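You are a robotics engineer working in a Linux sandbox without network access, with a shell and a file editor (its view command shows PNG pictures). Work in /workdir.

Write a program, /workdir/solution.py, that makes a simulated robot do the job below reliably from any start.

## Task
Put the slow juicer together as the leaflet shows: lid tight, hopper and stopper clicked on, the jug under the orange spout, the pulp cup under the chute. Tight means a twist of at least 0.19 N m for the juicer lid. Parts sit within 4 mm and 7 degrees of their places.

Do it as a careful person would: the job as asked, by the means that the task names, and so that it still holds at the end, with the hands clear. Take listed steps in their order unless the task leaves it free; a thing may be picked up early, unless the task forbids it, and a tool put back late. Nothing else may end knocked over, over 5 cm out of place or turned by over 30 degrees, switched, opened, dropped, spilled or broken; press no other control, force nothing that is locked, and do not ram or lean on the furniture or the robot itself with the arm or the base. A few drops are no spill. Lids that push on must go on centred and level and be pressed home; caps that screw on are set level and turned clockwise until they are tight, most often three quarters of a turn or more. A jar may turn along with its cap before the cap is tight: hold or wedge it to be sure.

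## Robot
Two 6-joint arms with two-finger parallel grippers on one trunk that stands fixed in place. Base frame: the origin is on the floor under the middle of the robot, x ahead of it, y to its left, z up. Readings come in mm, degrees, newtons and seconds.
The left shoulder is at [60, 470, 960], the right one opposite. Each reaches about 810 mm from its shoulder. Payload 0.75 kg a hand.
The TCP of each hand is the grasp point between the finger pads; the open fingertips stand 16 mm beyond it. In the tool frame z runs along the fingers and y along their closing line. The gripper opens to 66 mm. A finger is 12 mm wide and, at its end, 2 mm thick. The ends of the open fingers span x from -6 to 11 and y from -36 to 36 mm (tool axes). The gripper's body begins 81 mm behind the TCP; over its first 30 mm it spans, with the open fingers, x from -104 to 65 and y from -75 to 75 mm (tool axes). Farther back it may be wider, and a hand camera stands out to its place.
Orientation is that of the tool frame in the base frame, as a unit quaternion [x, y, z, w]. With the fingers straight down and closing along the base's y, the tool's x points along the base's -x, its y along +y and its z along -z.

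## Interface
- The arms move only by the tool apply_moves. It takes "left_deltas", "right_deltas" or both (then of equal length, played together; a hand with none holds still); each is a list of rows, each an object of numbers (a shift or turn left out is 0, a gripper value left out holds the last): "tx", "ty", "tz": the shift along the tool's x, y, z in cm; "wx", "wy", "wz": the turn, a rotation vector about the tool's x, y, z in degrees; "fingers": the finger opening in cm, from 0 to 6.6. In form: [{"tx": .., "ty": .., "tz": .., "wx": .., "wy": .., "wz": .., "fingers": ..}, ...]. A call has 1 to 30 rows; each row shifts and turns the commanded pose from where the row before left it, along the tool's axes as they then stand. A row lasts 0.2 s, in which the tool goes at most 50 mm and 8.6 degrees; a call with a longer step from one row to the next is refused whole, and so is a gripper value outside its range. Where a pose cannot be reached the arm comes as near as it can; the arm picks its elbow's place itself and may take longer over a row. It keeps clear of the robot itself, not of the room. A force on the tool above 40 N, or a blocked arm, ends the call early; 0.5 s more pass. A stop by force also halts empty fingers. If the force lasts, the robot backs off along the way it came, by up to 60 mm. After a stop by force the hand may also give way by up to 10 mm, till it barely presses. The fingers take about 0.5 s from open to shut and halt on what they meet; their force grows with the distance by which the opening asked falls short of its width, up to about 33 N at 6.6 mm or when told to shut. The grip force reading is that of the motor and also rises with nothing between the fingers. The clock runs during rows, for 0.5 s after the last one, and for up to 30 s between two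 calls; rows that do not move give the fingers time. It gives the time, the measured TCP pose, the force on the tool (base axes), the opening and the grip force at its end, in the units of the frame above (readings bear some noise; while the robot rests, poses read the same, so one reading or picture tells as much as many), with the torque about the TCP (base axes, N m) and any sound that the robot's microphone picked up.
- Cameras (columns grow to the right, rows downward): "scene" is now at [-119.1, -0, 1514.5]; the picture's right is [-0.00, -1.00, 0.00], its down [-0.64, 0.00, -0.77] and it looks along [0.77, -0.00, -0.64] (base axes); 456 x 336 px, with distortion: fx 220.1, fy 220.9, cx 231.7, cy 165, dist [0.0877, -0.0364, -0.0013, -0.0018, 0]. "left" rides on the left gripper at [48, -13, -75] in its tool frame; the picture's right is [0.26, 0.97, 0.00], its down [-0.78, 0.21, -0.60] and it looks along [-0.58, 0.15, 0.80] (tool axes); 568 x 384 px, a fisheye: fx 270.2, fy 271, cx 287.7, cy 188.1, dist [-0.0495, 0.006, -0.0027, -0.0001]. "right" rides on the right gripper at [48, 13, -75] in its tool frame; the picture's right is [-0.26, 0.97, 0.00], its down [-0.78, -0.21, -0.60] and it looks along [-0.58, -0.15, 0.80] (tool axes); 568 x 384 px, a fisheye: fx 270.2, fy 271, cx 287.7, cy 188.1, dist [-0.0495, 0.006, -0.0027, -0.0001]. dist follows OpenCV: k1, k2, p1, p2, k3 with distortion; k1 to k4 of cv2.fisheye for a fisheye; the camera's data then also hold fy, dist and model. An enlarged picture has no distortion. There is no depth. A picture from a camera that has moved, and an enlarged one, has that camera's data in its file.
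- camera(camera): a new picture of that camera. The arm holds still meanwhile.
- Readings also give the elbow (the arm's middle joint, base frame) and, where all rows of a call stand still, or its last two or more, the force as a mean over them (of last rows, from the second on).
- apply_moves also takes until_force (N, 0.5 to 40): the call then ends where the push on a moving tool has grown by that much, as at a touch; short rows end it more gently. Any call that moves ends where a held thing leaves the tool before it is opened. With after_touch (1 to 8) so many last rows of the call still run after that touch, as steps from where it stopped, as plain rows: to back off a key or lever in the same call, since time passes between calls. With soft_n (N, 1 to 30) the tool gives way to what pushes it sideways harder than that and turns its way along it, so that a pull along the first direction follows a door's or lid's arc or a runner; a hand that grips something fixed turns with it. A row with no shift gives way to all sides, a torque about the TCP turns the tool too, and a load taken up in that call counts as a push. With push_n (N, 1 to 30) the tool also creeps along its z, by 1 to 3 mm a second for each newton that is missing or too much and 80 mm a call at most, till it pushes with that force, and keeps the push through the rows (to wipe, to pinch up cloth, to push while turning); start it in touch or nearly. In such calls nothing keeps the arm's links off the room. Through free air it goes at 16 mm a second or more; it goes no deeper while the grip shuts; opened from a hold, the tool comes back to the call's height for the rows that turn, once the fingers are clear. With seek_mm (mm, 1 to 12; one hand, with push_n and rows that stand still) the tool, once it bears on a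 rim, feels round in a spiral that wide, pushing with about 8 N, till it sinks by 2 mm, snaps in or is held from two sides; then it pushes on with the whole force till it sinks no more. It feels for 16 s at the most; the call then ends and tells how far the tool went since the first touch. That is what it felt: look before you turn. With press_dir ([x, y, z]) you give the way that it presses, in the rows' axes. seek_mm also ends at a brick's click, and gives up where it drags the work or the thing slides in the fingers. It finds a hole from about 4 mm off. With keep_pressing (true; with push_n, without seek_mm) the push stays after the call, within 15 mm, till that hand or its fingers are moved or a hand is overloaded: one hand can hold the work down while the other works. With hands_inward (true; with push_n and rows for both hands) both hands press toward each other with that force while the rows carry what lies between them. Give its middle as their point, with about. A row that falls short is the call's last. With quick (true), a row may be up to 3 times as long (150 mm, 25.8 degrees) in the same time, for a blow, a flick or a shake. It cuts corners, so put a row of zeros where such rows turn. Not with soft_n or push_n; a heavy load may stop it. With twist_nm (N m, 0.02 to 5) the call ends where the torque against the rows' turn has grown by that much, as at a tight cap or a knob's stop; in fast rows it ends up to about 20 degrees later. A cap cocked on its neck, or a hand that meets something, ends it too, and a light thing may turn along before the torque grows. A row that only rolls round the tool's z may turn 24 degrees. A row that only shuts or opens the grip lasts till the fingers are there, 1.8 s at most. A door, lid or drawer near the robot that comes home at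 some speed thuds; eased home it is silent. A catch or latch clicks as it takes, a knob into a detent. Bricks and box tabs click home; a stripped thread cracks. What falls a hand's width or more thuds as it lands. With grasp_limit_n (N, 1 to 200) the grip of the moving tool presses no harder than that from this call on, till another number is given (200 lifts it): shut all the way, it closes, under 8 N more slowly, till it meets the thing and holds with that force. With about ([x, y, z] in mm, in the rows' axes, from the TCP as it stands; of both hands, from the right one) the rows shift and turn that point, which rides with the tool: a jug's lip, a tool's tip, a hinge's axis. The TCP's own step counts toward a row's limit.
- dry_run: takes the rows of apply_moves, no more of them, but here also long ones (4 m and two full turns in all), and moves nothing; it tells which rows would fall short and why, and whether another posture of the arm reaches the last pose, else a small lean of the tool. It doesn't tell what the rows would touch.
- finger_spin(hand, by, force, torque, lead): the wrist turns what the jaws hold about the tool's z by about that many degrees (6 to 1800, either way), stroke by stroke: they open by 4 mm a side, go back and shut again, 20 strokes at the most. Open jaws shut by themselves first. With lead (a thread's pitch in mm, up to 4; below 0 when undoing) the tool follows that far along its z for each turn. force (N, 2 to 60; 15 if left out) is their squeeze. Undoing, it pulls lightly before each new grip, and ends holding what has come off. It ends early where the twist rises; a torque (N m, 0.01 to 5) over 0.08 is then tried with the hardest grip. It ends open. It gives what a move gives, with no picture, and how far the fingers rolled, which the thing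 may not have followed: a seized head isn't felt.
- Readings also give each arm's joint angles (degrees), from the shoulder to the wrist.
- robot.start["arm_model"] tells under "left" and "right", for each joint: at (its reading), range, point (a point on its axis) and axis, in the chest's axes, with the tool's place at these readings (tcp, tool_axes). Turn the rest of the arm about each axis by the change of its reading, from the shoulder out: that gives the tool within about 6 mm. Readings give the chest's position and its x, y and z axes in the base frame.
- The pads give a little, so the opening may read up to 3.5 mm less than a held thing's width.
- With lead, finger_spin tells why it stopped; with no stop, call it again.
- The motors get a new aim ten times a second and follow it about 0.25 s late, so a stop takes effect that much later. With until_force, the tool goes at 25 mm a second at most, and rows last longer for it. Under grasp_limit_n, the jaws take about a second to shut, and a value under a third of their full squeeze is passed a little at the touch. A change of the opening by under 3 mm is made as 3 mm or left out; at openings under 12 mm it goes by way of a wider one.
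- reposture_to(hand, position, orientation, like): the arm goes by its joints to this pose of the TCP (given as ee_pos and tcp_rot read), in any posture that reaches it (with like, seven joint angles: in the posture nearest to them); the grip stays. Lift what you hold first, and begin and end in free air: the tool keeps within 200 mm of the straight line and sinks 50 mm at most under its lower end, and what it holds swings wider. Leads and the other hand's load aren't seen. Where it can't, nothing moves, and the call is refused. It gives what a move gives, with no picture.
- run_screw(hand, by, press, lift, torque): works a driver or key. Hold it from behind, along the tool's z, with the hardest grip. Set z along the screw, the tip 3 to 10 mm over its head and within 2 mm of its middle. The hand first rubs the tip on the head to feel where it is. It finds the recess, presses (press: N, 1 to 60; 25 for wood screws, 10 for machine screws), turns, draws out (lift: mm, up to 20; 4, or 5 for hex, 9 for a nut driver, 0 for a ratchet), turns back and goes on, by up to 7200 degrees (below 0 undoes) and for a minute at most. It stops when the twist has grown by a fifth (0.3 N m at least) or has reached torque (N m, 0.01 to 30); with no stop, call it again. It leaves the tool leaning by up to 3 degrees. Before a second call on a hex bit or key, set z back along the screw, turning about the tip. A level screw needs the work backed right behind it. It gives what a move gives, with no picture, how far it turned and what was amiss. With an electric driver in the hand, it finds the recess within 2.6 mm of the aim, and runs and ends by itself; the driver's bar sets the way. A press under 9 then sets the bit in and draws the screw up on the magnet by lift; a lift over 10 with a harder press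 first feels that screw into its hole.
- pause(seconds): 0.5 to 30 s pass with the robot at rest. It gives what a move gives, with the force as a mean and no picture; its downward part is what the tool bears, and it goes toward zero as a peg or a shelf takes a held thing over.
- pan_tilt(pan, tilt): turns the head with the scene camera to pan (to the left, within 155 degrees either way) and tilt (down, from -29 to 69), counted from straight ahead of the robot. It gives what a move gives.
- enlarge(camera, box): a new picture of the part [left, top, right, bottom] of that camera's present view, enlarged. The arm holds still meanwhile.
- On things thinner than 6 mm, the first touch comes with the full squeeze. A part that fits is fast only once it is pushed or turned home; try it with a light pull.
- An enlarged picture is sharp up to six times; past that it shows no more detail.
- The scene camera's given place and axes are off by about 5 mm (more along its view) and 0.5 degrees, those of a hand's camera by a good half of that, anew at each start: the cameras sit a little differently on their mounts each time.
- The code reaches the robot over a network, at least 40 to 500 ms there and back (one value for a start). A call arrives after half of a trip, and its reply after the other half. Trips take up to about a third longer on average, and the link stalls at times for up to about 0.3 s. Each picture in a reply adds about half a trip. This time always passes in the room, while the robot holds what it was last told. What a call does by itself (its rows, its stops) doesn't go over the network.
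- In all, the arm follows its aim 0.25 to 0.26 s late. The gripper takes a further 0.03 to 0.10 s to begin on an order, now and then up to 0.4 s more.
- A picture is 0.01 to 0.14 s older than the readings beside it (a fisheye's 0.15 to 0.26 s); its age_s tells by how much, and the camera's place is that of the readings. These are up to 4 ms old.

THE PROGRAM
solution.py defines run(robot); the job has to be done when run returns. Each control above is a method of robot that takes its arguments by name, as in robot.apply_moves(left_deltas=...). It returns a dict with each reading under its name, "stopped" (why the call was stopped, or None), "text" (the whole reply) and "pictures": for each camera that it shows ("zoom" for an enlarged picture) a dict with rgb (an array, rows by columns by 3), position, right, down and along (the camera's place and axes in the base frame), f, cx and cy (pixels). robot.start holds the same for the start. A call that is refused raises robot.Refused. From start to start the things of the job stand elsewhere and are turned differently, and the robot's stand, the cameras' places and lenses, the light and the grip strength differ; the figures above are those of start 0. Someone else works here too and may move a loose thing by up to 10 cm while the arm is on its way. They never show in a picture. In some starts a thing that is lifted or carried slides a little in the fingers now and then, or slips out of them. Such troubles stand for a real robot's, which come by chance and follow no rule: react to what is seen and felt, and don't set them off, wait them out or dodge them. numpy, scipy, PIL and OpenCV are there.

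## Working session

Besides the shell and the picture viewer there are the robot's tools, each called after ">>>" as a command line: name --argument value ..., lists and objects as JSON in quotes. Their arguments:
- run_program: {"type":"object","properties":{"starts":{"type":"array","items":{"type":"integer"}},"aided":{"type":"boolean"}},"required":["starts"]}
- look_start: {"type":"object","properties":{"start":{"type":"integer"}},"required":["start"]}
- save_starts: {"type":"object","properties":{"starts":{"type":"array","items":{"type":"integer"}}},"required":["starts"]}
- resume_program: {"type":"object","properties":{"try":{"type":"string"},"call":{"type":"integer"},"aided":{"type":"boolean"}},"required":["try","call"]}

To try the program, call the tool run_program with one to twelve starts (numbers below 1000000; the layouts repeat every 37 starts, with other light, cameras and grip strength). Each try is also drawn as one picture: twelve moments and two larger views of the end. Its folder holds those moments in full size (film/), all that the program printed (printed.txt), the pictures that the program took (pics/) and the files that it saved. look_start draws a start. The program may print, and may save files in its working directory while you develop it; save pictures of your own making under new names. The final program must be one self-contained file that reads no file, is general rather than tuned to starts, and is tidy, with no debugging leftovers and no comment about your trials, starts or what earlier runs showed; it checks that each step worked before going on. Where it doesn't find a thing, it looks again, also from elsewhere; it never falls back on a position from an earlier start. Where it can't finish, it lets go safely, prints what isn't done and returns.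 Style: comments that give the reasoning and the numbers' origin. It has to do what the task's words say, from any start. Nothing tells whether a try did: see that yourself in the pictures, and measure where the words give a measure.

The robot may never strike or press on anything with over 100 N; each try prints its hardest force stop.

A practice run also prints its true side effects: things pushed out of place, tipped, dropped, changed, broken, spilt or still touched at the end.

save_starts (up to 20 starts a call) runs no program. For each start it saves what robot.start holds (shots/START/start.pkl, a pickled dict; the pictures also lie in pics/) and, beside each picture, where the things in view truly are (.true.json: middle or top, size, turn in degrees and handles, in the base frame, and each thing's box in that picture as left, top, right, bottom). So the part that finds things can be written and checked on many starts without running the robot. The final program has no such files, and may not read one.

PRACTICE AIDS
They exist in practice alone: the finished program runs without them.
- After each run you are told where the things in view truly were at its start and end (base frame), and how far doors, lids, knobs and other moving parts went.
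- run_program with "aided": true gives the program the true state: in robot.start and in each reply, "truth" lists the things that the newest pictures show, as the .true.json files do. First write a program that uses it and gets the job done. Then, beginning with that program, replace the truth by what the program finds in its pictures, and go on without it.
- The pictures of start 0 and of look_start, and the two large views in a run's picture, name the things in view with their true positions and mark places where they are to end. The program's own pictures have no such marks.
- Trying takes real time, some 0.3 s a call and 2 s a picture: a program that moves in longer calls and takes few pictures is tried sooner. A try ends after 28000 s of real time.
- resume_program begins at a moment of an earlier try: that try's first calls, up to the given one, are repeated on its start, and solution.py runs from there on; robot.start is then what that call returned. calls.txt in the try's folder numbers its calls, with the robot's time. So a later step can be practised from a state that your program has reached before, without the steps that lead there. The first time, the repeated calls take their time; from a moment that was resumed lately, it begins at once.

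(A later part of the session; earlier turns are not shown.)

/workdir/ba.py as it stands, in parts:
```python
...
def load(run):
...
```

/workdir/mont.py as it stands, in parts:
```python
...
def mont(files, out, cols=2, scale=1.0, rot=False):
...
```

```bash
cd /workdir && cat dev.py && cat models0.py && cat ba.py && cat ba2.py && cat ovl.py && cat show.py
```

```text
import numpy as np, pickle, time, cv2
from scipy.spatial.transform import Rotation as Rot
def T(R=np.eye(3),p=(0,0,0)):
    M=np.eye(4); M[:3,:3]=R; M[:3,3]=p; return M
def inv(M):
    return T(M[:3,:3].T,-M[:3,:3].T@M[:3,3])
def rv(v): return Rot.from_rotvec(v,degrees=True).as_matrix()
def tool(p,az,tilt,roll=0):
    "fingers lean by tilt from straight down toward azimuth az"
    R=rv([0,0,az])@rv([0,-tilt,0])@np.diag([-1.,1,-1])@rv([0,0,roll])
    return T(R,p)
def pose(r,h): return T(Rot.from_quat(r[h+'_tcp_rot']).as_matrix(),r[h+'_ee_pos'])
class Kin:
    def __init__(s,start,h):
        m=start['arm_model'][h]; k=[0,1,3,4,5,6]
        s.at=np.array(m['at'])[k]; s.rng=np.array(m['range'])[k]
        s.pt=np.array(m['point'])[k]+start['chest position']; s.ax=np.array(m['axis'])[k]; s.ax/=np.linalg.norm(s.ax,axis=1)[:,None]
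        s.T0=T(Rot.from_matrix(np.array(m['tool_axes']).T).as_matrix(),np.array(m['tcp'])+start['chest position'])
    def fk(s,q,jac=False):
        M=np.eye(4); J=[]
        for i in range(6):
            J.append((M[:3,:3]@s.ax[i],M[:3,:3]@s.pt[i]+M[:3,3]))
            R=rv(s.ax[i]*(q[i]-s.at[i])); M=M@T(R,s.pt[i]-R@s.pt[i])
        M=M@s.T0
        if not jac: return M
        return M,np.array([np.r_[np.cross(a,M[:3,3]-p)*np.pi/180,a] for a,p in J]).T
    def ik(s,G,q):
        q=np.array(q,float)
        for i in range(60):
            M,J=s.fk(q,True)
            e=np.r_[G[:3,3]-M[:3,3],Rot.from_matrix(G[:3,:3]@M[:3,:3].T).as_rotvec(degrees=True)]
            if np.abs(e).max()<0.01: break
            W=np.array([1,1,1,3,3,3.])
            A=J*W[:,None]; d=np.linalg.solve(A.T@A+0.01*np.eye(6),A.T@(e*W))
            q+=d*min(1,15/np.abs(d).max())
        return q,np.abs(e).max()
def joints(r,h): return np.array(r[h+'_joint angles'])[[0,1,3,4,5,6]]
def row(A,B,f=None):
    D=inv(A)@B; w=Rot.from_matrix(D[:3,:3]).as_rotvec(degrees=True)
    d=dict(tx=D[0,3]/10,ty=D[1,3]/10,tz=D[2,3]/10,wx=w[0],wy=w[1],wz=w[2])
    d={k:float(v) for k,v in d.items()}
    if f is not None: d['fingers']=f/10
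    return d
def interp(A,B,mm=40,deg=7):
    w=Rot.from_matrix(A[:3,:3].T@B[:3,:3]).as_rotvec(degrees=True); d=B[:3,3]-A[:3,3]
    n=int(max(1,np.ceil(np.linalg.norm(d)/mm),np.ceil(np.linalg.norm(w)/deg)))
    return [T(A[:3,:3]@rv(w*k/n),A[:3,3]+d*k/n) for k in range(1,n+1)]
class Dev:
    def __init__(s,robot):
        s.robot=robot; s.r=robot.start; s.cmd={h:pose(s.r,h) for h in ('left','right')}; s.log=[]; s.n=0
    def go(s,h,*Gs,mm=40,deg=7,f=None,**kw):
        P=[s.cmd[h]]
        for G in Gs: P+=interp(P[-1],G,mm,deg)
        rows=[row(a,b,f) for a,b in zip(P,P[1:])]
        for i in range(0,len(rows),30):
            s.r=s.robot.apply_moves(**{h+'_deltas':rows[i:i+30]},**kw)
            if s.r['stopped']:
                print('STOP',s.r['stopped']); s.cmd[h]=pose(s.r,h); return s.r
        s.cmd[h]=P[-1]
        extra=[l for l in s.r['text'].split('\n') if not l.startswith(('t:','left_','right_','chest','head','left joints','right joints'))]
        if extra: print('TEXT',extra)
        return s.r
    def grip(s,h,f,**kw):
        s.r=s.robot.apply_moves(**{h+'_deltas':[{'fingers':f/10}]},**kw); return s.r
    def snap(s,cam,box=None,tag=''):
        r=s.robot.camera(camera=cam) if box is None else s.robot.enlarge(camera=cam,box=[float(b) for b in box])
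        p=list(r['pictures'].values())[0]
        s.log.append(dict(cam=cam,box=box,tag=tag,pic=p,r={k:v for k,v in s.r.items() if k!='pictures'},truth=r.get('truth'),cmd=dict(s.cmd)))
        return p
    def save(s): pickle.dump(dict(start=s.robot.start,log=s.log),open('log.pkl','wb'))
def project(p,X):
    "distorted projection into a plain picture"
    X=np.atleast_2d(X)-p['position']; c=X@np.array([p['right'],p['down'],p['along']]).T
    fy=p.get('fy',p['f'])
    if p.get('model')=='fisheye':
        r=np.hypot(c[:,0],c[:,1]); th=np.arctan2(r,c[:,2]); k=p['dist']
        d=th*(1+k[0]*th**2+k[1]*th**4+k[2]*th**6+k[3]*th**8)/np.maximum(r,1e-9)
        return np.c_[p['f']*d*c[:,0]+p['cx'],fy*d*c[:,1]+p['cy']]
    x,y=c[:,0]/c[:,2],c[:,1]/c[:,2]
    if 'dist' in p:
        k1,k2,p1,p2,k3=p['dist']; r2=x*x+y*y; d=1+k1*r2+k2*r2**2+k3*r2**3
        x,y=x*d+2*p1*x*y+p2*(r2+2*x*x),y*d+p1*(r2+2*y*y)+2*p2*x*y
    return np.c_[p['f']*x+p['cx'],fy*y+p['cy']]
def handcam(start,h):
    p=start['pictures'][h]
    C=T(np.array([p['right'],p['down'],p['along']]).T,p['position'])
    return inv(pose(start,h))@C
def predict(start,r,h):
    C=pose(r,h)@handcam(start,h); p=dict(start['pictures'][h])
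    p.update(position=C[:3,3],right=C[:3,0],down=C[:3,1],along=C[:3,2]); return p
def gojoint(D,h,K,qs,**kw):
    q0,_=K.ik(D.cmd[h],joints(D.r,h)); P=[]
    for q in qs:
        n=int(np.ceil(np.abs(q-q0).max()/3))+1
        path=[K.fk(q0+(q-q0)*k/n) for k in range(1,n+1)]
        last=P[-1] if P else D.cmd[h]; prev=None
        for G in path:
            if prev is not None and len(interp(last,G,45,8))>1: P.append(prev); last=prev
            prev=G
        P.append(prev); q0=q
    return D.go(h,*P,mm=46,deg=8.2,**kw)
def solve(K,h,G):
    s=1 if h=='left' else -1
    w=G[:3,3]-200*G[:3,2]; a=np.degrees(np.arctan2(w[1]-470*s,w[0]-60))
    az=np.degrees(np.arctan2(-G[0,1],G[1,1]))
    q,e=K.ik(G,[-s*a,15,70,0,60,-s*((a-az+180)%360-180)])
    ok=e<0.05 and np.all(q>K.rng[:,0]+5) and np.all(q<K.rng[:,1]-5) and q[2]>18 and q[4]>12
    return q if ok else None
from src.a_geo import *
C=1
SPEC=dict(motor=['motor','B:boss:2.5','shaft'],cup=['cup'],jug=['C:jug','W:handle:5'],sieve=['sieve'],
 bowl=['C:bowl','band','B:chute:2.5','B:spout:2','N:nozzle','hub'],stopper=['stopper'],cage=['cage1','cage2'],strainer=['flange','foot','C:mesh'],
 auger=['auger'],lid=['lid'],hopper=['hopper'],pusher=['pusher'],board=['B:board:1.5'])
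def solid(P,s):
    a=s.split(':')
    if len(a)==1: return Lathe(P[s])
    if a[0]=='C': return Lathe(P[a[1]],clear=True)
    if a[0]=='N': return Lathe(P[a[1]],at=P['nozzle_at'][0])
    if a[0]=='W': return Wire(P[a[1]],float(a[2]))
    if a[0]=='B': return block(*np.array(P[a[1]]).T,float(a[2]))
def build(P): return {n:Shape(*[solid(P,s) for s in ss]) for n,ss in SPEC.items()}
P0=dict(boss=[(-15,-15,118),(15,15,132)],chute=[(-16,60,2),(16,104,26)],spout=[(-8,-96,2),(8,-60,18)],nozzle_at=[(0,-105,0)],board=[(-170,-400,0),(170,400,12)],hub=[(15,0),(22,0),(22,6,C),(15,6)],
 motor=[(0,0),(66,0),(68,2),(68,8,C),(62,115,C),(62,118),(60,120),(0,120)],
 shaft=[(0,130),(5.6,130),(5.6,158),(4,162,C),(0,162)],
 cup=[(0,0),(31,0),(32,1),(36,100,C),(33.5,100,C),(30,3),(0,3)],
 jug=[(0,0),(36,0,C),(40,92,C),(37.5,92,C),(34,3),(0,3)],
 handle=[(-41,0,78),(-58,0,78),(-64,0,75),(-67,0,68),(-66,0,34),(-63,0,27),(-57,0,24),(-39,0,24)],
 sieve=[(0,0),(16,0),(27,8),(34,21),(42.5,21),(42.5,30,C),(32.5,30,C),(32.5,21,C),(26,9),(15,2),(0,2)],
 bowl=[(15,0),(60,0,C),(60,78,C),(57,78,C),(57,6),(15,6)],
 band=[(59,58),(61,58),(61,62),(59,62)],
 nozzle=[(6.5,0),(11,0),(11,22,C),(6.5,22,C)],
 stopper=[(0,0),(4.5,0),(6,2),(6,10),(12,10),(12,26),(10.5,28,C),(0,28)],
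 cage1=[(50,53),(55,53),(55,62,C),(50,62,C)],
 cage2=[(50,0),(55,0),(55,5,C),(50,5,C)],
 flange=[(44,58),(47,58),(48,64),(55,64),(55,68),(45,68,C)],
 foot=[(33,0),(36,0),(37,6),(34,6)],
 mesh=[(35,6),(36,6),(46.5,58),(45.5,58)],
 auger=[(0,0),(29,0),(31,20),(27,40),(20,52),(8,60),(8,73),(6.5,75,C),(0,75)],
 lid=[(62,0),(65,0),(65,16),(63.5,18),(24,18),(24,74,C),(20.5,74,C),(20.5,14),(62,14)],
 hopper=[(25,0),(29,0),(29,13),(34,15),(47,42),(47,50,C),(44,50,C),(44,42),(31,18),(21,17,C),(21,14),(25,14)],
 pusher=[(0,0),(18,0),(19,1),(19,56),(27,56),(27,60,C),(12,60),(12,92),(15,93),(13,101,C),(0,101)],
)
def finger(s):
    wedge=[(x,s*y,z) for z,xs,ys in ((16,(-1.2,8.4),(0.1,1.6)),(-38,(-20,19.2),(5.1,25.2))) for x in xs for y in ys]
    root=[(x,s*y,z) for z,xs,ys in ((-34,(-19,19),(4.7,24)),(-47,(-24,27),(5,27)),(-58,(-24,27),(5,27)),(-60,(-17,18),(3,27)),(-82,(-17,18),(3,27))) for x in xs for y in ys]
    return Shape(Hull(wedge),Hull(root))
FING={1:finger(1),-1:finger(-1)}
BODY=Shape(block((-30,30),(-76,76),(-112,-80)))
from ovl import *; import models0; from models0 import FING,BODY; from mont import mont; import dev, time, sys, copy
np.set_printoptions(precision=2,suppress=True,linewidth=200)
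NOM={'left':nudged(pose(Rotation.from_matrix(np.array([[.26,.97,0],[-.78,.21,-.6],[-.58,.15,.8]]).T).as_matrix(),[48,-13,-75]),np.array([.36,.06,.8,-.11,.13,.11])),
     'right':nudged(pose(Rotation.from_matrix(np.array([[-.26,.97,0],[-.78,-.21,-.6],[-.58,-.15,.8]]).T).as_matrix(),[48,13,-75]),np.array([.22,-.12,-.47,.15,.11,-.09]))}
DC={('007_start1','left'):[-.19,-2.12,-4.99,0,0,0],('007_start1','right'):[.73,-1.27,4.68,0,0,0],('007_start0','left'):[1.22,-.56,-1.78,0,0,0],('007_start0','right'):[1.48,-1.32,-1.54,0,0,0]}
def load(run):
    D=pickle.load(open(f'runs/{run}/log.pkl','rb')); S=D['start']
    poses={t['name'].split()[-1]:truepose(t) for t in S['truth'] if 'foot_top_z' in t}
    cams=[dict(h='scene',pics=[],run=run)]
    for l in D['log']:
        if l['cam']=='scene':
            if l['box'] is not None and not l['tag'].startswith('grip'): cams[0]['pics'].append(l['pic']); cams[0]['C']=View(l['pic']).pose
        elif l['tag']!='fing':
            h=l['cam']
            if l['box'] is None:
                mount=nudged(NOM[h],np.array(DC[run,h],float)); read=View(l['pic']).pose@inv(NOM[h])
                cams.append(dict(h=h,pics=[l['pic']],run=run,mount=mount,read=read,C=read@mount,q=dev.joints(l['r'],h),r=l['r'],g=l['r'][h+'_finger_gap'],tag=l['tag'],cmd=l['cmd'][h]))
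            else: cams[-1]['pics'].append(l['pic'])
    return S,poses,cams
def scenery(c,shapes,poses):
    sh=dict(shapes); ps=dict(poses)
    if c['h']!='scene':
        H=c['C']@inv(c['mount'])
        for s in (1,-1): sh['_f%d'%s]=FING[s]; ps['_f%d'%s]=H@pose(p=(0,s*c['g']/2,0))
        sh['_b']=BODY; ps['_b']=H
    return sh,ps
def allpts(v,sh,ps,step=3):
    out=[]
    for n in ps:
        if n[0]=='_': continue
        c=apply(ps[n],sh[n].middle)
        if n!='board':
            uv=v.project(c[None]); r=sh[n].reach*v.across(c[None],unit(np.cross(c-v.pose[:3,3],[.3,.2,1]))[None])[2][0]*1.5
            if apply(inv(v.pose),c)[2]<0 or np.any(uv<-r) or np.any(uv>v.size+r): continue
        o=visible(v,n,sh,ps,step)
        if len(o[0]): out.append((n,*o))
    return out
def coarse(v,X,N,about,span,step,shift=None):
    maps=v.edge_maps(4); uv,d,_=v.across(X,N); base=v.pose.copy(); J=[]
    for a in np.eye(3):
        J.append(v.project(about+(X-about)@rot(-a).T)-uv)
    J=np.array(J); g=np.arange(-span,span+0.1,step); G=np.array(list(itertools.product(g,g,g)))
    sc=np.concatenate([v.agreement(maps,uv+np.einsum('ka,anc->knc',G[i:i+500],J),d) for i in range(0,len(G),500)])
    w=G[sc.argmax()]
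    return pose(rot(w),about-rot(w)@about)@base,sc.max()
def refine(c,views,shapes,poses,reaches,C0=None):
    for reach in reaches:
        H=np.diag([1/10**2]*3+[1/3**2]*3); b=np.zeros(6); sh,ps=scenery(c,shapes,poses); tot=[]
        for v in views:
            v.pose=c['C']; o=allpts(v,sh,ps,5)
            if not o: continue
            X,N=np.vstack([a[1] for a in o]),np.vstack([a[2] for a in o])
            e,sc,sure=v.match(X,N,reach); w=sure/(1+(e*sc/(reach*0.35))**2)**2/((1/sc)**2+0.7**2)
            J=-np.c_[N,np.cross(X-v.pose[:3,3],N)*np.pi/180]; H+=J.T@(J*w[:,None]); b+=J.T@(w*e); tot.append(sure*(np.abs(e*sc)<1.5))
        c['C']=nudged(c['C'],np.linalg.solve(H,b))
    return np.concatenate(tot).mean() if tot else 0
if __name__=='__main__':
    shapes=models0.build(models0.P0); out={}
    for run in ('007_start1','007_start0'):
        S,poses,cams=load(run)
        for i,c in enumerate(cams):
            views=[View(p) for p in c['pics']]; t=time.time()
            if c['h']=='scene':
                q=refine(c,views,shapes,poses,[12,10,8,6,4,3]); print('scene',gap(View(c['pics'][0]).pose,c['C']),q); continue
            v=views[0]; v.pose=c['C']; sh,ps=scenery(c,shapes,poses); o=allpts(v,sh,ps,7)
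            if not o: c['bad']=True; continue
            X,N=np.vstack([a[1] for a in o]),np.vstack([a[2] for a in o])
            c['C'],s=coarse(v,X,N,c['read'][:3,3],7,1)
            q=refine(c,views[:1],shapes,poses,[12,10,8,6,4,3]); c['quality']=q
            E=inv(c['read'])@c['C']@inv(c['mount'])
            print(i,c['h'],c['tag'],len(X),'%.2f %.2f'%(s,q),E[:3,3],rotvec(E[:3,:3]),c['q'],'%.1fs'%(time.time()-t))
        out[run]=(S,poses,cams)
    pickle.dump(out,open('tmp/ba0.pkl','wb'))
from ba import *
import os
from scipy import sparse
data=pickle.load(open(sys.argv[1],'rb'))
if isinstance(data,tuple): data,P=data
else: P=copy.deepcopy(models0.P0)
if os.path.exists('override.py'):
    g={'C':1}; exec(open('override.py').read(),g); P.update(g['O']); FIX=g.get('FIX',[])
else: FIX=[]
P={k:[list(map(float,p)) for p in v] for k,v in P.items()}; Pin=copy.deepcopy(P)
lathes=[s.split(':')[-1] for ss in models0.SPEC.values() for s in ss if s[:2] not in('B:','W:')]
dim={k:2 if k in lathes else 3 for k in P}
TOP=dict(shaft=162,cup=100,jug=92,sieve=30,bowl=78,stopper=28,cage1=62,flange=68,auger=75,lid=74,hopper=50,pusher=101,board=12)
idx={};n=0
for k in P: idx[k]=n; n+=len(P[k])*dim[k]
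nshape=n
for run,(S,poses,cams) in data.items():
    for o in poses: idx[run,o]=n; n+=6
    for i,c in enumerate(cams): idx[run,i]=n; n+=6
P0s={(run,o):truepose(t) for run,(S,_,_) in data.items() for t in S['truth'] if 'foot_top_z' in t for o in [t['name'].split()[-1]]}
def nearest(Q,V,closed):
    best=np.full(len(Q),1e9); I=np.zeros(len(Q),int); Tt=np.zeros(len(Q))
    for i in range(len(V)-(0 if closed else 1)):
        a,e=V[i],V[(i+1)%len(V)]-V[i]; t=np.clip((Q-a)@e/(e@e+1e-9),0,1); d=norm(Q-a-t[:,None]*e)
        k=d<best-1e-6; best[k]=d[k]; I[k]=i; Tt[k]=t[k]
    return I,(I+1)%len(V),Tt
for reach in map(float,sys.argv[3:]):
    shapes=models0.build(P); H=np.zeros((n,n)); b=np.zeros(n); stats={}
    for run,(S,poses,cams) in data.items():
        for i,c in enumerate(cams):
            if c.get('bad'): continue
            sh,ps=scenery(c,shapes,poses)
            for p in c['pics']:
                v=View(p); v.pose=c['C']
                for name,X,N,o,w,Xl in allpts(v,sh,ps,5):
                    sc0=v.across(X,N)[2]; R=max(2,min(10,round(reach*np.median(sc0))))
                    e,sc,sure=v.match(X,N,R); wt=sure/(1+(e*sc/(R*0.35))**2)**2/((0.7/sc)**2+0.25**2)/8
                    if name=='auger': wt*=np.where(Xl[:,2]>58,1,0.1)
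                    stats.setdefault(name,[]).append(np.abs(e[sc>1.2]))
                    M=poses[name]; J=np.zeros((len(X),12+nshape)); Nl=N@M[:3,:3]
                    J[:,:6]=np.c_[N,np.cross(X-M[:3,3],N)*np.pi/180]; J[:,6:12]=-np.c_[N,np.cross(X-v.pose[:3,3],N)*np.pi/180]
                    for si,s in enumerate(models0.SPEC[name]):
                        k=np.nonzero(w==si)[0]; a=s.split(':'); key=a[1] if len(a)>1 else a[0]; o0=12+idx[key]
                        if not len(k): continue
                        if key in lathes:
                            Q=Xl[k]-(P['nozzle_at'][0] if a[0]=='N' else 0); r=np.hypot(Q[:,0],Q[:,1]); nr=(Nl[k,0]*Q[:,0]+Nl[k,1]*Q[:,1])/r
                            I,I2,t=nearest(np.c_[r,Q[:,2]],np.array([q[:2] for q in P[key]]),True)
                            for II,tt in ((I,1-t),(I2,t)): J[k,o0+2*II]+=tt*nr; J[k,o0+2*II+1]+=tt*Nl[k,2]
                            if a[0]=='N': J[k,12+idx['nozzle_at']+1]=Nl[k,1]
                        elif a[0]=='B':
                            lo,hi=np.array(P[key]); t=np.clip((Xl[k]-lo-2)/(hi-lo-4),0,1)
                            J[k,o0:o0+3]=(1-t)*Nl[k]; J[k,o0+3:o0+6]=t*Nl[k]
                        else:
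                            I,I2,t=nearest(Xl[k],np.array(P[key]),False)
                            for II,tt in ((I,1-t),(I2,t)):
                                for ax in (0,2): J[k,o0+3*II+ax]+=tt*Nl[k,ax]
                    cols=np.r_[idx[run,name]+np.arange(6),idx[run,i]+np.arange(6),np.arange(nshape)]
                    use=np.any(J!=0,0); J=J[:,use]; cols=cols[use]
                    H[np.ix_(cols,cols)]+=J.T@(J*wt[:,None]); b[cols]+=J.T@(wt*e)
    def prior(j,sig,want): H[j,j]+=1/sig**2; b[j]+=want/sig**2
    for k in P:
        for i,p in enumerate(P[k]):
            for a in range(dim[k]):
                j=idx[k]+i*dim[k]+a; p0=Pin[k][i][a]; isz=a==dim[k]-1
                hard=(p0==0 and (k in lathes or k=='board')) or (isz and p0==TOP.get(k)) or k in FIX
                prior(j,0.003 if hard else 1.5,p0-p[a]); prior(j,0.7,0)
    for run,(S,poses,cams) in data.items():
        for o in poses:
            g=gap(poses[o],P0s[run,o]); s=2 if o in('bowl','jug') else 0.3
            for a,sg in enumerate([s,s,0.01,0.01,0.01,0.3 if o=='jug' else 0.05]): prior(idx[run,o]+a,sg,g[a])
        for i,c in enumerate(cams):
            for a in range(6): prior(idx[run,i]+a,5 if a<3 else 2,0)
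    d=np.linalg.solve(H,b); Cov=np.linalg.inv(H)
    for k in P:
        for i,p in enumerate(P[k]):
            for a in range(dim[k]): p[a]=0. if (Pin[k][i][a]==0 and k in lathes) else p[a]+d[idx[k]+i*dim[k]+a]
    for run,(S,poses,cams) in data.items():
        for o in poses: poses[o]=nudged(poses[o],d[idx[run,o]:][:6])
        for i,c in enumerate(cams): j=idx[run,i]; c['C']=nudged(c['C'],d[j:j+6]); c['cov']=Cov[j:j+6,j:j+6].copy()
    print(reach,{k:round(float(np.median(np.concatenate(v))),2) for k,v in stats.items()},flush=True)
pickle.dump((data,P),open(sys.argv[2],'wb'))
for k in P: print(k,'=[',','.join('('+','.join('%.1f'%x for x in p[:dim[k]])+(',C' if len(p)>dim[k] else '')+')' for p in P[k]),'],',sep='')
for run,(S,poses,cams) in data.items():
    print({o:gap(P0s[run,o],poses[o])[[0,1,5]].round(1).tolist() for o in poses}); print('scene',gap(View(cams[0]['pics'][0]).pose,cams[0]['C']))
from src.a_geo import *
import pickle
HALF=dict(motor=81,cup=50,jug=46,sieve=15,bowl=39,stopper=14,cage=31,strainer=34,auger=37.5,lid=37,hopper=25,pusher=50.5,board=6)
def truepose(t):
    n=t['name'].split()[-1]
    M=pose(rot([0,0,t['yaw']+90]),t['centre'])
    off=dict(jug=(16,0),bowl=(0,6)).get(n,(0,0))
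    M=M@pose(p=(*off,0)); M[2,3]=t['foot_top_z'][0]
    return M
def visible(view,name,shapes,poses,steppx=3,others=None):
    M=poses[name]; eye=view.pose[:3,3]; sh=shapes[name]
    e=apply(inv(M),eye)
    c=apply(M,sh.middle)
    d=norm(c-eye); N=unit(np.cross(c-eye,[0.3,0.2,1]))
    k=view.across(c[None],N[None])[2][0]
    step=float(np.clip(steppx/max(k,1e-3),0.7,8))
    X,N,o,w=sh.edges(e,step)
    Xw=apply(M,X); keep=view.shows(view.project(Xw))
    X,N,o,w,Xw=X[keep],N[keep],o[keep],w[keep],Xw[keep]
    if len(X)==0: return Xw,N,o,w,X
    keep=~sh.hides(X+0.3*N*o[:,None],e,which=w)
    for m,Mo in poses.items():
        if m!=name and m in shapes:
            I=inv(Mo); keep&=~shapes[m].hides(apply(I,Xw),apply(I,eye),-0.4 if m=='board' else 1.5)
    return Xw[keep],N[keep]@M[:3,:3].T,o[keep],w[keep],X[keep]
def draw(view,shapes,poses,scale=2,names=None):
    im=cv2.resize(np.ascontiguousarray(view.lens['rgb'][:,:,::-1]),None,fx=scale,fy=scale,interpolation=cv2.INTER_CUBIC)
    for n in names or poses:
        if n not in shapes or n.startswith('_'): continue
        X,N,o,w,_=visible(view,n,shapes,poses)
        if len(X)==0: continue
        for (u,v),oo in zip((view.project(X)+0.5)*scale-0.5,o):
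            cv2.circle(im,(int(round(u*16)),int(round(v*16))),14,(0,255,0) if oo else (255,0,255),-1,cv2.LINE_AA,4)
    return im
from ba import *
data,P=pickle.load(open(sys.argv[1],'rb')); shapes=models0.build(P); ims=[]
for a in sys.argv[2:]:
    r,i=a.split(':'); S,poses,cams=data['007_start'+r]; c=cams[int(i)]; v=View(c['pics'][-1]); v.pose=c['C']; sh,ps=scenery(c,shapes,poses)
    v.lens=dict(v.lens,rgb=(255*(v.lens['rgb']/255.)**0.7).astype(np.uint8))
    ims.append(draw(v,sh,ps,1.0)[::-1,::-1].copy())
mont(ims,'tmp/a.png',3)
```

View /workdir/start0/pics/000_scene.png

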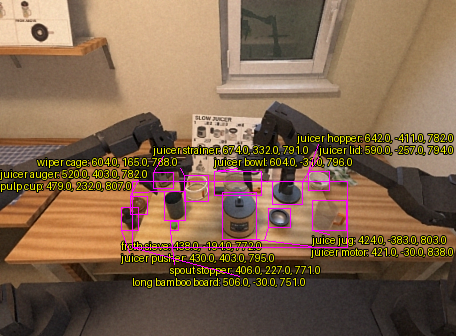

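```bash
cd /workdir && cat mont.py lst.py && ls runs tmp pics | head -80 && python3 -c "
import pickle
D=pickle.load(open('runs/006_start0/log.pkl','rb'))
print([(i,l['cam'],l['tag'],l['box'] is not None) for i,l in enumerate(D['log'])])
print(D['start']['arm_model'])
print(D['start'].keys())
"
```

```text
import sys, cv2, numpy as np
def mont(files, out, cols=2, scale=1.0, rot=False):
    ims=[cv2.imread(f) if isinstance(f,str) else f for f in files]
    ims=[cv2.resize(i,None,fx=scale,fy=scale,interpolation=cv2.INTER_CUBIC if scale>1 else cv2.INTER_AREA) for i in ims]
    if rot: ims=[i[::-1,::-1].copy() for i in ims]
    for i,f in zip(ims,files):
        if isinstance(f,str): cv2.putText(i,f.split('/')[-1][:-4],(3,12),0,0.45,(0,255,255),1)
    h=max(i.shape[0] for i in ims); w=max(i.shape[1] for i in ims)
    rows=(len(ims)+cols-1)//cols
    M=np.zeros((rows*h,cols*w,3),np.uint8)
    for k,i in enumerate(ims):
        M[k//cols*h:k//cols*h+i.shape[0],k%cols*w:k%cols*w+i.shape[1]]=i
    cv2.imwrite(out,M)
if __name__=='__main__':
    mont(sys.argv[4:],sys.argv[1],int(sys.argv[2]),float(sys.argv[3]))
import json,glob,pickle,sys
def truth(s):
    T={}
    for c in ['scene','left','right']:
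        for t in json.load(open(f'shots/{s}/pics/000_{c}.true.json'))['things']: T[t['name']]=t
    return T
if __name__=='__main__':
  for s in map(int,sys.argv[1:]):
    T=truth(s)
    m=T['juicer motor']['centre']
    print(s, 'motor',m, '; '.join(f"{n.split()[-1]} {int(t['centre'][0]-m[0])},{int(t['centre'][1]-m[1])},{int(t['foot_top_z'][0])} y{int(t['yaw'])}" + (f" TILT{t['tilt']}" if t['tilt'] else '') if 'foot_top_z' in t else str(t) for n,t in sorted(T.items(), key=lambda x:x[0].split()[-1]) if 'motor' not in n))
pics:

runs:
001_start0
003_start1
004_start1
005_start1
006_start0
007_start0
007_start1

tmp:
a.png
b.png
ba0.pkl
ba1.pkl
c.png
d.png
top.npy
top.png
[(0, 'scene', 'scene', False), (1, 'scene', 'jug', True), (2, 'scene', 'sieve', True), (3, 'scene', 'cup', True), (4, 'scene', 'bowl', True), (5, 'scene', 'cage', True), (6, 'scene', 'strainer', True), (7, 'scene', 'auger', True), (8, 'scene', 'pusher', True), (9, 'scene', 'stopper', True), (10, 'scene', 'lid', True), (11, 'scene', 'hopper', True), (12, 'scene', 'motor', True), (13, 'left', 'stopper', False), (14, 'left', 'stopper', True), (15, 'left', 'stopper', False), (16, 'left', 'stopper', True), (17, 'left', 'stopper', False), (18, 'left', 'stopper', True), (19, 'left', 'pusher', False), (20, 'left', 'pusher', True), (21, 'left', 'pusher', False), (22, 'left', 'pusher', True), (23, 'left', 'pusher', False), (24, 'left', 'pusher', True), (25, 'left', 'auger', False), (26, 'left', 'auger', True), (27, 'left', 'auger', False), (28, 'left', 'auger', True), (29, 'left', 'auger', False), (30, 'left', 'auger', True), (31, 'left', 'cup', False), (32, 'left', 'cup', True), (33, 'left', 'cup', False), (34, 'left', 'cup', True), (35, 'left', 'cup', False), (36, 'left', 'cup', True), (37, 'left', 'strainer', False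), (38, 'left', 'strainer', True), (39, 'left', 'strainer', False), (40, 'left', 'strainer', True), (41, 'left', 'strainer', False), (42, 'left', 'strainer', True), (43, 'left', 'cage', False), (44, 'left', 'cage', True), (45, 'left', 'cage', False), (46, 'left', 'cage', True), (47, 'left', 'cage', False), (48, 'left', 'cage', True), (49, 'left', 'bowl', False), (50, 'left', 'bowl', True), (51, 'left', 'bowl', False), (52, 'left', 'bowl', True), (53, 'left', 'bowl', False), (54, 'left', 'bowl', True), (55, 'left', 'motor', False), (56, 'left', 'motor', True), (57, 'left', 'motor', False), (58, 'left', 'motor', True), (59, 'left', 'motor', False), (60, 'left', 'motor', True), (61, 'right', 'jug', False), (62, 'right', 'jug', True), (63, 'right', 'jug', False), (64, 'right', 'jug', True), (65, 'right', 'jug', False), (66, 'right', 'jug', True), (67, 'right', 'sieve', False), (68, 'right', 'sieve', True), (69, 'right', 'sieve', False), (70, 'right', 'sieve', True), (71, 'right', 'sieve', False), (72, 'right', 'sieve', True), (73, 'right', 'hopper', False), (74, 'right', 'hopper', True), (75, 'right', 'hopper', False), (76, 'right', 'hopper', True), (77, 'right', 'hopper', False), (78, 'right', 'hopper', True), (79, 'right', 'lid', False), (80, 'right', 'lid', True), (81, 'right', 'lid', False), (82, 'right', 'lid', True), (83, 'right', 'lid', False), (84, 'right', 'lid', True), (85, 'right', 'bowl', False), (86, 'right', 'bowl', True), (87, 'right', 'bowl', False), (88, 'right', 'bowl', True), (89, 'right', 'bowl', False), (90, 'right', 'bowl', True), (91, 'right', 'motor', False), (92, 'right', 'motor', True), (93, 'right', 'motor', False), (94, 'right', 'motor', True), (95, 'right', 'motor', False), (96, 'right', 'motor', True), (97, 'right', 'leaf', False), (98, 'right',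 'leaf', True), (99, 'right', 'leaf', True), (100, 'right', 'leaf', True), (101, 'right', 'leaf', True), (102, 'right', 'leaf', True), (103, 'right', 'leaf', True)]
{'left': {'at': [49.96, 6.08, 0.01, 79.6, -0.03, 95.11, 49.89], 'range': [[-175.0, 175.0], [-104.0, 70.0], [0.0, 0.0], [2.0, 178.0], [-175.0, 175.0], [-105.0, 126.0], [-175.0, 175.0]], 'point': [[60.0, 470.0, -48.0], [60.0, 470.0, 0.0], [60.0, 470.0, 0.0], [118.5, 400.3, 292.0], [246.8, 247.7, 307.1], [311.0, 171.3, 314.6], [310.1, 172.5, 209.9]], 'axis': [[0.0, 0.0, -1.0], [0.7655, 0.6434, 0.0], [0.0, 0.0, 0.0], [0.7655, 0.6434, 0.0], [-0.6416, 0.7634, -0.0753], [0.7655, 0.6434, 0.0005], [0.0084, -0.0109, 0.9999]], 'slides': [False, False, False, False, False, False, False], 'tcp': [309.4, 173.5, 114.9], 'tool_axes': [[-1.0, 0.0002, 0.0076], [0.0003, 0.9999, 0.0109], [-0.0076, 0.0109, -0.9999]]}, 'right': {'at': [60.31, 18.02, 0.0, 54.39, 0.03, 108.26, 60.2], 'range': [[-175.0, 175.0], [-104.0, 70.0], [0.0, 0.0], [2.0, 178.0], [-175.0, 175.0], [-105.0, 126.0], [-175.0, 175.0]], 'point': [[60.0, -470.0, -48.1], [60.0, -470.0, 0.0], [60.0, -470.0, 0.0], [134.0, -340.2, 266.9], [228.5, -174.6, 327.3], [275.7, -91.7, 357.5], [275.0, -92.8, 252.8]], 'axis': [[0.0, 0.0, 1.0], [-0.8687, 0.4953, 0.0], [0.0, 0.0, 0.0], [-0.8687, 0.4953, 0.0], [0.4722, 0.8281, 0.3022], [-0.8688, 0.4951, 0.0006], [-0.0063, -0.0099, -0.9999]], 'slides': [False, False, False, False, False, False, False], 'tcp': [274.5, -93.7, 157.8], 'tool_axes': [[-1.0, -0.0014, 0.0055], [-0.0014, 1.0, -0.0099], [-0.0055, -0.0099, -0.9999]]}}
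dict_keys(['stopped', 'text', 't', 'left_ee_pos', 'left_tcp_rot', 'left_wrist_force', 'left_torque', 'left_finger_gap', 'left_finger_force', 'left_joint angles', 'left_elbow', 'right_ee_pos', 'right_tcp_rot', 'right_wrist_force', 'right_torque', 'right_finger_gap', 'right_finger_force', 'right_joint angles', 'right_elbow', 'chest position', 'chest axes', 'head pan, tilt', 'truth', 'pictures', 'arm_model'])
```

```bash
cd /workdir && python3 -c "
import pickle
data,P=pickle.load(open('tmp/ba1.pkl','rb'))
for k in P: print(k,[[round(x,1) for x in p] for p in P[k]])
"; python3 lst.py 2>&1 | head -70
```

```text
boss [[np.float64(-14.7), np.float64(-14.8), np.float64(122.5)], [np.float64(14.5), np.float64(14.8), np.float64(134.5)]]
chute [[np.float64(-15.4), np.float64(59.6), np.float64(0.7)], [np.float64(15.4), np.float64(103.4), np.float64(23.3)]]
spout [[np.float64(-7.7), np.float64(-95.8), np.float64(0.5)], [np.float64(7.7), np.float64(-59.5), np.float64(15.5)]]
nozzle_at [[np.float64(0.0), np.float64(-105.0), np.float64(0.0)]]
board [[np.float64(-169.3), np.float64(-399.3), np.float64(0.0)], [np.float64(169.3), np.float64(399.5), np.float64(12.0)]]
hub [[np.float64(16.2), 0.0], [np.float64(20.4), 0.0], [np.float64(21.9), np.float64(7.9), 1.0], [np.float64(15.6), np.float64(6.9)]]
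motor [[0.0, 0.0], [np.float64(64.5), 0.0], [np.float64(67.2), np.float64(3.0)], [np.float64(68.1), np.float64(13.4), 1.0], [np.float64(61.9), np.float64(117.1), 1.0], [np.float64(61.8), np.float64(122.8)], [np.float64(61.2), np.float64(124.3)], [0.0, np.float64(120.0)]]
shaft [[0.0, np.float64(130.0)], [np.float64(6.0), np.float64(130.0)], [np.float64(6.1), np.float64(157.3)], [np.float64(2.8), np.float64(162.0), 1.0], [0.0, np.float64(162.0)]]
cup [[0.0, 0.0], [np.float64(31.0), 0.0], [np.float64(32.8), np.float64(1.0)], [np.float64(35.9), np.float64(100.0), 1.0], [np.float64(33.9), np.float64(100.0), 1.0], [np.float64(30.0), np.float64(3.0)], [0.0, np.float64(3.0)]]
jug [[0.0, 0.0], [np.float64(36.7), 0.0, 1.0], [np.float64(40.2), np.float64(92.0), 1.0], [np.float64(38.0), np.float64(92.0), 1.0], [np.float64(34.0), np.float64(3.0)], [0.0, np.float64(3.0)]]
handle [[np.float64(-41.0), np.float64(0.0), np.float64(76.5)], [np.float64(-57.6), np.float64(0.0), np.float64(76.1)], [np.float64(-62.3), np.float64(0.0), np.float64(73.8)], [np.float64(-65.8), np.float64(0.0), np.float64(67.4)], [np.float64(-65.0), np.float64(0.0), np.float64(34.2)], [np.float64(-62.5), np.float64(0.0), np.float64(27.1)], [np.float64(-56.9), np.float64(0.0), np.float64(22.6)], [np.float64(-39.0), np.float64(0.0), np.float64(21.9)]]
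sieve [[0.0, 0.0], [np.float64(15.4), 0.0], [np.float64(26.6), np.float64(8.6)], [np.float64(34.0), np.float64(21.0)], [np.float64(42.1), np.float64(20.5)], [np.float64(42.2), np.float64(30.0), 1.0], [np.float64(32.4), np.float64(30.0), 1.0], [np.float64(32.4), np.float64(20.7), 1.0], [np.float64(26.0), np.float64(9.0)], [np.float64(15.0), np.float64(2.0)], [0.0, np.float64(2.0)]]
bowl [[np.float64(16.2), 0.0], [np.float64(59.6), 0.0, 1.0], [np.float64(60.1), np.float64(78.0), 1.0], [np.float64(56.4), np.float64(78.0), 1.0], [np.float64(57.0), np.float64(6.0)], [np.float64(15.6), np.float64(6.9)]]
band [[np.float64(59.9), np.float64(59.9)], [np.float64(60.9), np.float64(60.2)], [np.float64(61.2), np.float64(63.2)], [np.float64(59.6), np.float64(63.7)]]
nozzle [[np.float64(6.1), 0.0], [np.float64(10.9), 0.0], [np.float64(11.4), np.float64(21.3), 1.0], [np.float64(7.0), np.float64(22.0), 1.0]]
stopper [[0.0, 0.0], [np.float64(4.5), 0.0], [np.float64(6.6), np.float64(2.0)], [np.float64(6.0), np.float64(10.0)], [np.float64(12.0), np.float64(11.3)], [np.float64(12.0), np.float64(25.5)], [np.float64(10.7), np.float64(28.0), 1.0], [0.0, np.float64(28.0)]]
cage1 [[np.float64(50.4), np.float64(49.9)], [np.float64(54.8), np.float64(50.6)], [np.float64(54.8), np.float64(62.0), 1.0], [np.float64(50.3), np.float64(62.0), 1.0]]
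cage2 [[np.float64(50.4), 0.0], [np.float64(54.3), 0.0], [np.float64(54.6), np.float64(7.5), 1.0], [np.float64(50.3), np.float64(8.0), 1.0]]
flange [[np.float64(44.2), np.float64(55.5)], [np.float64(47.7), np.float64(58.1)], [np.float64(48.0), np.float64(64.0)], [np.float64(54.3), np.float64(63.2)], [np.float64(54.5), np.float64(68.0)], [np.float64(45.8), np.float64(68.0), 1.0]]
foot [[np.float64(33.1), 0.0], [np.float64(35.6), 0.0], [np.float64(36.8), np.float64(7.1)], [np.float64(35.9), np.float64(7.6)]]
mesh [[np.float64(35.1), np.float64(6.5)], [np.float64(36.4), np.float64(7.8)], [np.float64(46.8), np.float64(57.9)], [np.float64(45.5), np.float64(58.0)]]
auger [[0.0, 0.0], [np.float64(29.5), 0.0], [np.float64(31.4), np.float64(19.9)], [np.float64(26.4), np.float64(39.6)], [np.float64(19.2), np.float64(51.3)], [np.float64(8.2), np.float64(59.9)], [np.float64(8.4), np.float64(72.7)], [np.float64(7.0), np.float64(75.0), 1.0], [0.0, np.float64(75.0)]]
lid [[np.float64(62.0), 0.0], [np.float64(64.0), 0.0], [np.float64(64.2), np.float64(14.6)], [np.float64(62.5), np.float64(16.5)], [np.float64(24.9), np.float64(18.0)], [np.float64(24.1), np.float64(74.0), 1.0], [np.float64(20.4), np.float64(74.0), 1.0], [np.float64(20.5), np.float64(14.0)], [np.float64(62.0), np.float64(14.0)]]
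hopper [[np.float64(26.3), 0.0], [np.float64(29.2), 0.0], [np.float64(29.2), np.float64(13.1)], [np.float64(33.4), np.float64(15.2)], [np.float64(47.1), np.float64(38.0)], [np.float64(47.2), np.float64(50.0), 1.0], [np.float64(43.9), np.float64(50.0), 1.0], [np.float64(44.0), np.float64(42.0)], [np.float64(31.0), np.float64(18.0)], [np.float64(21.3), np.float64(16.9), 1.0], [np.float64(21.4), np.float64(13.9)], [np.float64(25.0), np.float64(14.0)]]
pusher [[0.0, 0.0], [np.float64(17.9), 0.0], [np.float64(19.9), np.float64(1.3)], [np.float64(19.1), np.float64(56.0)], [np.float64(26.6), np.float64(55.6)], [np.float64(27.0), np.float64(56.1), 1.0], [np.float64(13.0), np.float64(60.0)], [np.float64(12.0), np.float64(92.2)], [np.float64(14.9), np.float64(94.8)], [np.float64(12.9), np.float64(101.0), 1.0], [0.0, np.float64(101.0)]]
```

```bash
cd /workdir && python3 -c "
import pickle,cv2,numpy as np
from mont import mont
D=pickle.load(open('runs/006_start0/log.pkl','rb'))
L=D['log']
def im(i): 
    a=L[i]['pic']['rgb'][::-1,::-1,::-1]
    return (255*(a/255.)**0.75).astype(np.uint8)
mont([im(i) for i in (14,20,26,32,38,44,50,56,62,68,74,80)],'tmp/a.png',4,0.7)
mont([im(i) for i in (99,100,101,102,103,98)],'tmp/b.png',3,0.9)
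"; python3 lst.py 0 1 2 3 4 5 6 7 8 9 10 11 12 13 14 15 16 17 18 19
```

```text
0 motor [421.0, -30.0, 838.0] auger 99,433,745 y-9; board 85,0,745 y-90; bowl 183,-1,757 y-90; cage 183,195,757 y-90; cup 58,262,757 y95; hopper 221,-381,757 y-13; jug 3,-353,757 y-24; lid 169,-227,757 y-166; pusher 9,433,745 y2; sieve 17,-164,757 y168; stopper -15,257,757 y-106; strainer 253,362,757 y53
1 motor [421.0, 120.0, 838.0] auger 65,370,757 y32; board 85,0,745 y-90; bowl 183,-1,757 y-90; cage 183,195,757 y-90; cup -30,330,757 y-90; hopper 148,-378,757 y144; jug -1,-388,757 y-113; lid 183,-215,757 y-90; pusher -19,246,757 y73; sieve 3,-171,757 y87; stopper -45,413,745 y28; strainer 183,335,757 y-90
2 motor [471.0, -80.0, 838.0] auger 55,222,757 y-90; board 85,0,745 y-90; bowl 183,-1,757 y-90; cage 197,189,757 y-95; cup -78,394,757 y-33; hopper 194,-380,757 y17; jug -70,-378,757 y-47; lid 162,-202,757 y-90; pusher -43,222,757 y-90; sieve -16,-175,757 y-171; stopper 29,422,743 y-4 TILT90; strainer 175,387,757 y71
3 motor [371.0, 20.0, 838.0] auger 55,222,757 y-90; board 85,0,745 y-90; bowl 183,-1,757 y-90; cage 183,195,757 y-90; cup -34,372,757 y170; hopper 199,-379,757 y-3; jug -5,-424,736 y-62 TILT17; lid 159,-210,757 y-99; pusher -43,222,757 y-90; sieve -42,-195,757 y-13; stopper 189,289,757 y102; strainer 195,380,757 y11
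4 motor [471.0, -30.0, 838.0] auger 49,432,745 y-85; board 85,0,745 y-90; bowl 183,-1,757 y-90; cage 183,195,757 y-90; cup -106,339,741 y70 TILT18; hopper 101,-361,757 y-149; jug -23,-331,757 y0; lid 183,-215,757 y-90; pusher -46,243,757 y141; sieve 8,-211,757 y-11; stopper 51,233,757 y-112; strainer 250,395,737 y-117 TILT14
5 motor [471.0, 70.0, 838.0] auger 72,235,757 y-178; board 85,0,745 y-90; bowl 183,-1,757 y-90; cage 183,195,757 y-90; cup 67,339,757 y167; hopper 131,-442,745 y130; jug -16,-371,757 y125; lid 183,-215,757 y-90; pusher -55,333,757 y-87; sieve -70,-171,757 y-133; stopper -46,412,745 y-159; strainer 205,375,757 y35
6 motor [371.0, 120.0, 838.0] auger 61,260,757 y82; bowl 183,-1,757 y-90; cage 183,195,757 y-90; cup -53,263,757 y129; hopper 155,-383,757 y52; jug 10,-373,757 y30; lid 183,-215,757 y-90; pusher -37,425,745 y-26; sieve -43,-165,757 y47; stopper 87,386,757 y-174; strainer 239,361,757 y-19; {'name': 'green towel', 'centre': [711.0, -418.0, 766.0], 'corners': [[610.0, -401.0, 767.0], [698.0, -523.0, 754.0], [810.0, -460.0, 759.0], [749.0, -342.0, 747.0]], 'top_z': 811.0, 'own_corners': [[751.0, -507.0, 746.0], [676.0, -505.0, 749.0], [621.0, -476.0, 748.0], [749.0, -342.0, 747.0]], 'lies_open': 0.21, 'box': [314, 167, 416, 262]}
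7 motor [421.0, 70.0, 838.0] auger -57,230,757 y-109; board 85,0,745 y-90; bowl 183,-1,757 y-90; cage 183,195,757 y-90; cup 50,234,757 y-98; hopper 187,-379,757 y15; jug -1,-377,757 y-25; lid 183,-215,757 y-90; pusher -10,470,733 y-33 TILT82; sieve -78,-175,757 y-44; stopper 60,396,757 y-111; strainer 196,417,735 y-152 TILT16
8 motor [421.0, 20.0, 838.0] auger 55,222,757 y-90; board 85,0,745 y-90; bowl 183,-1,757 y-90; cage 160,186,757 y85; cup 68,337,757 y24; hopper 128,-422,739 y5 TILT15; jug -26,-330,757 y-179; lid 183,-215,757 y-90; pusher -42,238,757 y-93; sieve 35,-218,757 y-90; stopper -19,407,745 y83; strainer 226,412,734 y-42 TILT16
9 motor [371.0, 20.0, 838.0] auger 55,222,757 y-90; board 85,0,745 y-90; bowl 183,-1,757 y-90; cage 183,195,757 y-90; cup -78,386,757 y-156; hopper 146,-398,757 y-55; jug -14,-344,757 y-38; lid 151,-223,757 y-99; pusher -50,266,757 y-141; sieve -47,-180,757 y128; stopper 17,314,757 y46; strainer 270,345,734 y-28 TILT17
10 motor [471.0, 70.0, 838.0] auger 55,222,757 y-90; board 85,0,745 y-90; bowl 183,-1,757 y-90; cage 183,195,757 y-90; cup -57,382,757 y92; hopper 203,-358,757 y-34; jug 25,-372,757 y-71; lid 183,-215,757 y-90; pusher -44,293,757 y-8; sieve -46,-233,757 y-69; stopper 116,319,757 y-84; strainer 148,419,739 y86 TILT15
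11 motor [421.0, 20.0, 838.0] auger 55,222,757 y-90; board 85,0,745 y-90; bowl 183,-1,757 y-90; cage 183,195,757 y-90; cup -9,380,757 y171; hopper 204,-376,757 y-106; jug -39,-421,742 y-104 TILT14; lid 183,-215,757 y-90; pusher 97,423,745 y-179; sieve 6,-185,757 y16; stopper -41,275,757 y28; strainer 273,375,736 y70 TILT14
12 motor [371.0, 120.0, 838.0] auger 55,222,757 y-90; board 85,0,745 y-90; bowl 183,-1,757 y-90; cage 183,195,757 y-90; cup -47,425,740 y38 TILT15; hopper 223,-378,757 y-88; jug 12,-363,757 y-12; lid 149,-203,757 y89; pusher -44,236,757 y79; sieve -6,-195,757 y36; stopper 41,356,757 y-179; strainer 244,391,737 y-53 TILT16; {'name': 'green towel', 'centre': [711.0, -418.0, 766.0], 'corners': [[610.0, -401.0, 767.0], [698.0, -523.0, 754.0], [810.0, -460.0, 759.0], [749.0, -342.0, 747.0]], 'top_z': 811.0, 'own_corners': [[751.0, -507.0, 746.0], [676.0, -505.0, 749.0], [621.0, -476.0, 748.0], [749.0, -342.0, 747.0]], 'lies_open': 0.21, 'box': [293, 185, 400, 278]}
13 motor [421.0, -30.0, 838.0] auger -36,430,742 y-108 TILT14; board 85,0,745 y-90; bowl 183,-1,757 y-90; cage 183,195,757 y-90; cup -64,260,757 y87; hopper 158,-433,737 y33 TILT12; jug -67,-359,757 y-92; lid 183,-215,757 y-90; pusher 146,372,757 y-179; sieve 2,-233,757 y176; stopper 157,432,745 y-133; strainer 275,342,737 y162 TILT14
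14 motor [421.0, 70.0, 838.0] auger 77,286,757 y177; board 85,0,745 y-90; bowl 183,-1,757 y-90; cage 183,195,757 y-90; cup -57,342,757 y66; hopper 110,-430,739 y14 TILT13; jug -69,-319,757 y-75; lid 157,-225,757 y67; pusher -30,240,757 y-133; sieve -25,-166,757 y-131; stopper 50,371,757 y-59; strainer 214,336,757 y99
15 motor [371.0, 70.0, 838.0] auger 81,225,757 y-176; board 85,0,745 y-90; bowl 183,-1,757 y-90; cage 183,195,757 y-90; cup -12,383,757 y41; hopper 138,-415,733 y146 TILT19; jug -69,-380,757 y1; lid 183,-215,757 y-90; pusher -43,222,757 y-90; sieve -76,-171,757 y-103; stopper -18,297,757 y34; strainer 199,367,757 y99
16 motor [421.0, -30.0, 838.0] auger 55,222,757 y-90; board 85,0,745 y-90; bowl 183,-1,757 y-90; cage 183,195,757 y-90; cup -69,342,757 y-122; hopper 225,-342,757 y3; jug -13,-365,757 y89; lid 183,-215,757 y-90; pusher -44,233,757 y98; sieve -40,-165,757 y-68; stopper 94,413,745 y22; strainer 272,358,739 y-176 TILT16
17 motor [421.0, -30.0, 838.0] auger 71,282,757 y156; bowl 183,-1,757 y-90; cage 183,195,757 y-90; cup -67,419,739 y119 TILT21; hopper 200,-373,757 y-169; jug -16,-379,757 y132; lid 183,-215,757 y-90; pusher -33,244,757 y128; sieve -81,-160,757 y162; stopper 144,420,745 y85; strainer 183,335,757 y-90
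18 motor [371.0, 20.0, 838.0] auger 55,222,757 y-90; board 85,0,745 y-90; bowl 183,-1,757 y-90; cage 183,195,757 y-90; cup -43,376,757 y17; hopper 215,-371,757 y-149; jug -63,-342,757 y-56; lid 183,-215,757 y-90; pusher -77,237,757 y104; sieve -22,-208,757 y89; stopper 86,301,757 y17; strainer 179,435,739 y-69 TILT11
19 motor [371.0, -30.0, 838.0] auger 55,222,757 y-90; board 85,0,745 y-90; bowl 183,-1,757 y-90; cage 183,195,757 y-90; cup 32,434,743 y-106 TILT12; hopper 158,-429,740 y82 TILT13; jug -23,-331,757 y0; lid 183,-215,757 y-90; pusher -60,242,757 y124; sieve 47,-199,757 y-121; stopper 271,301,738 y-153 TILT63; strainer 164,331,757 y95
```

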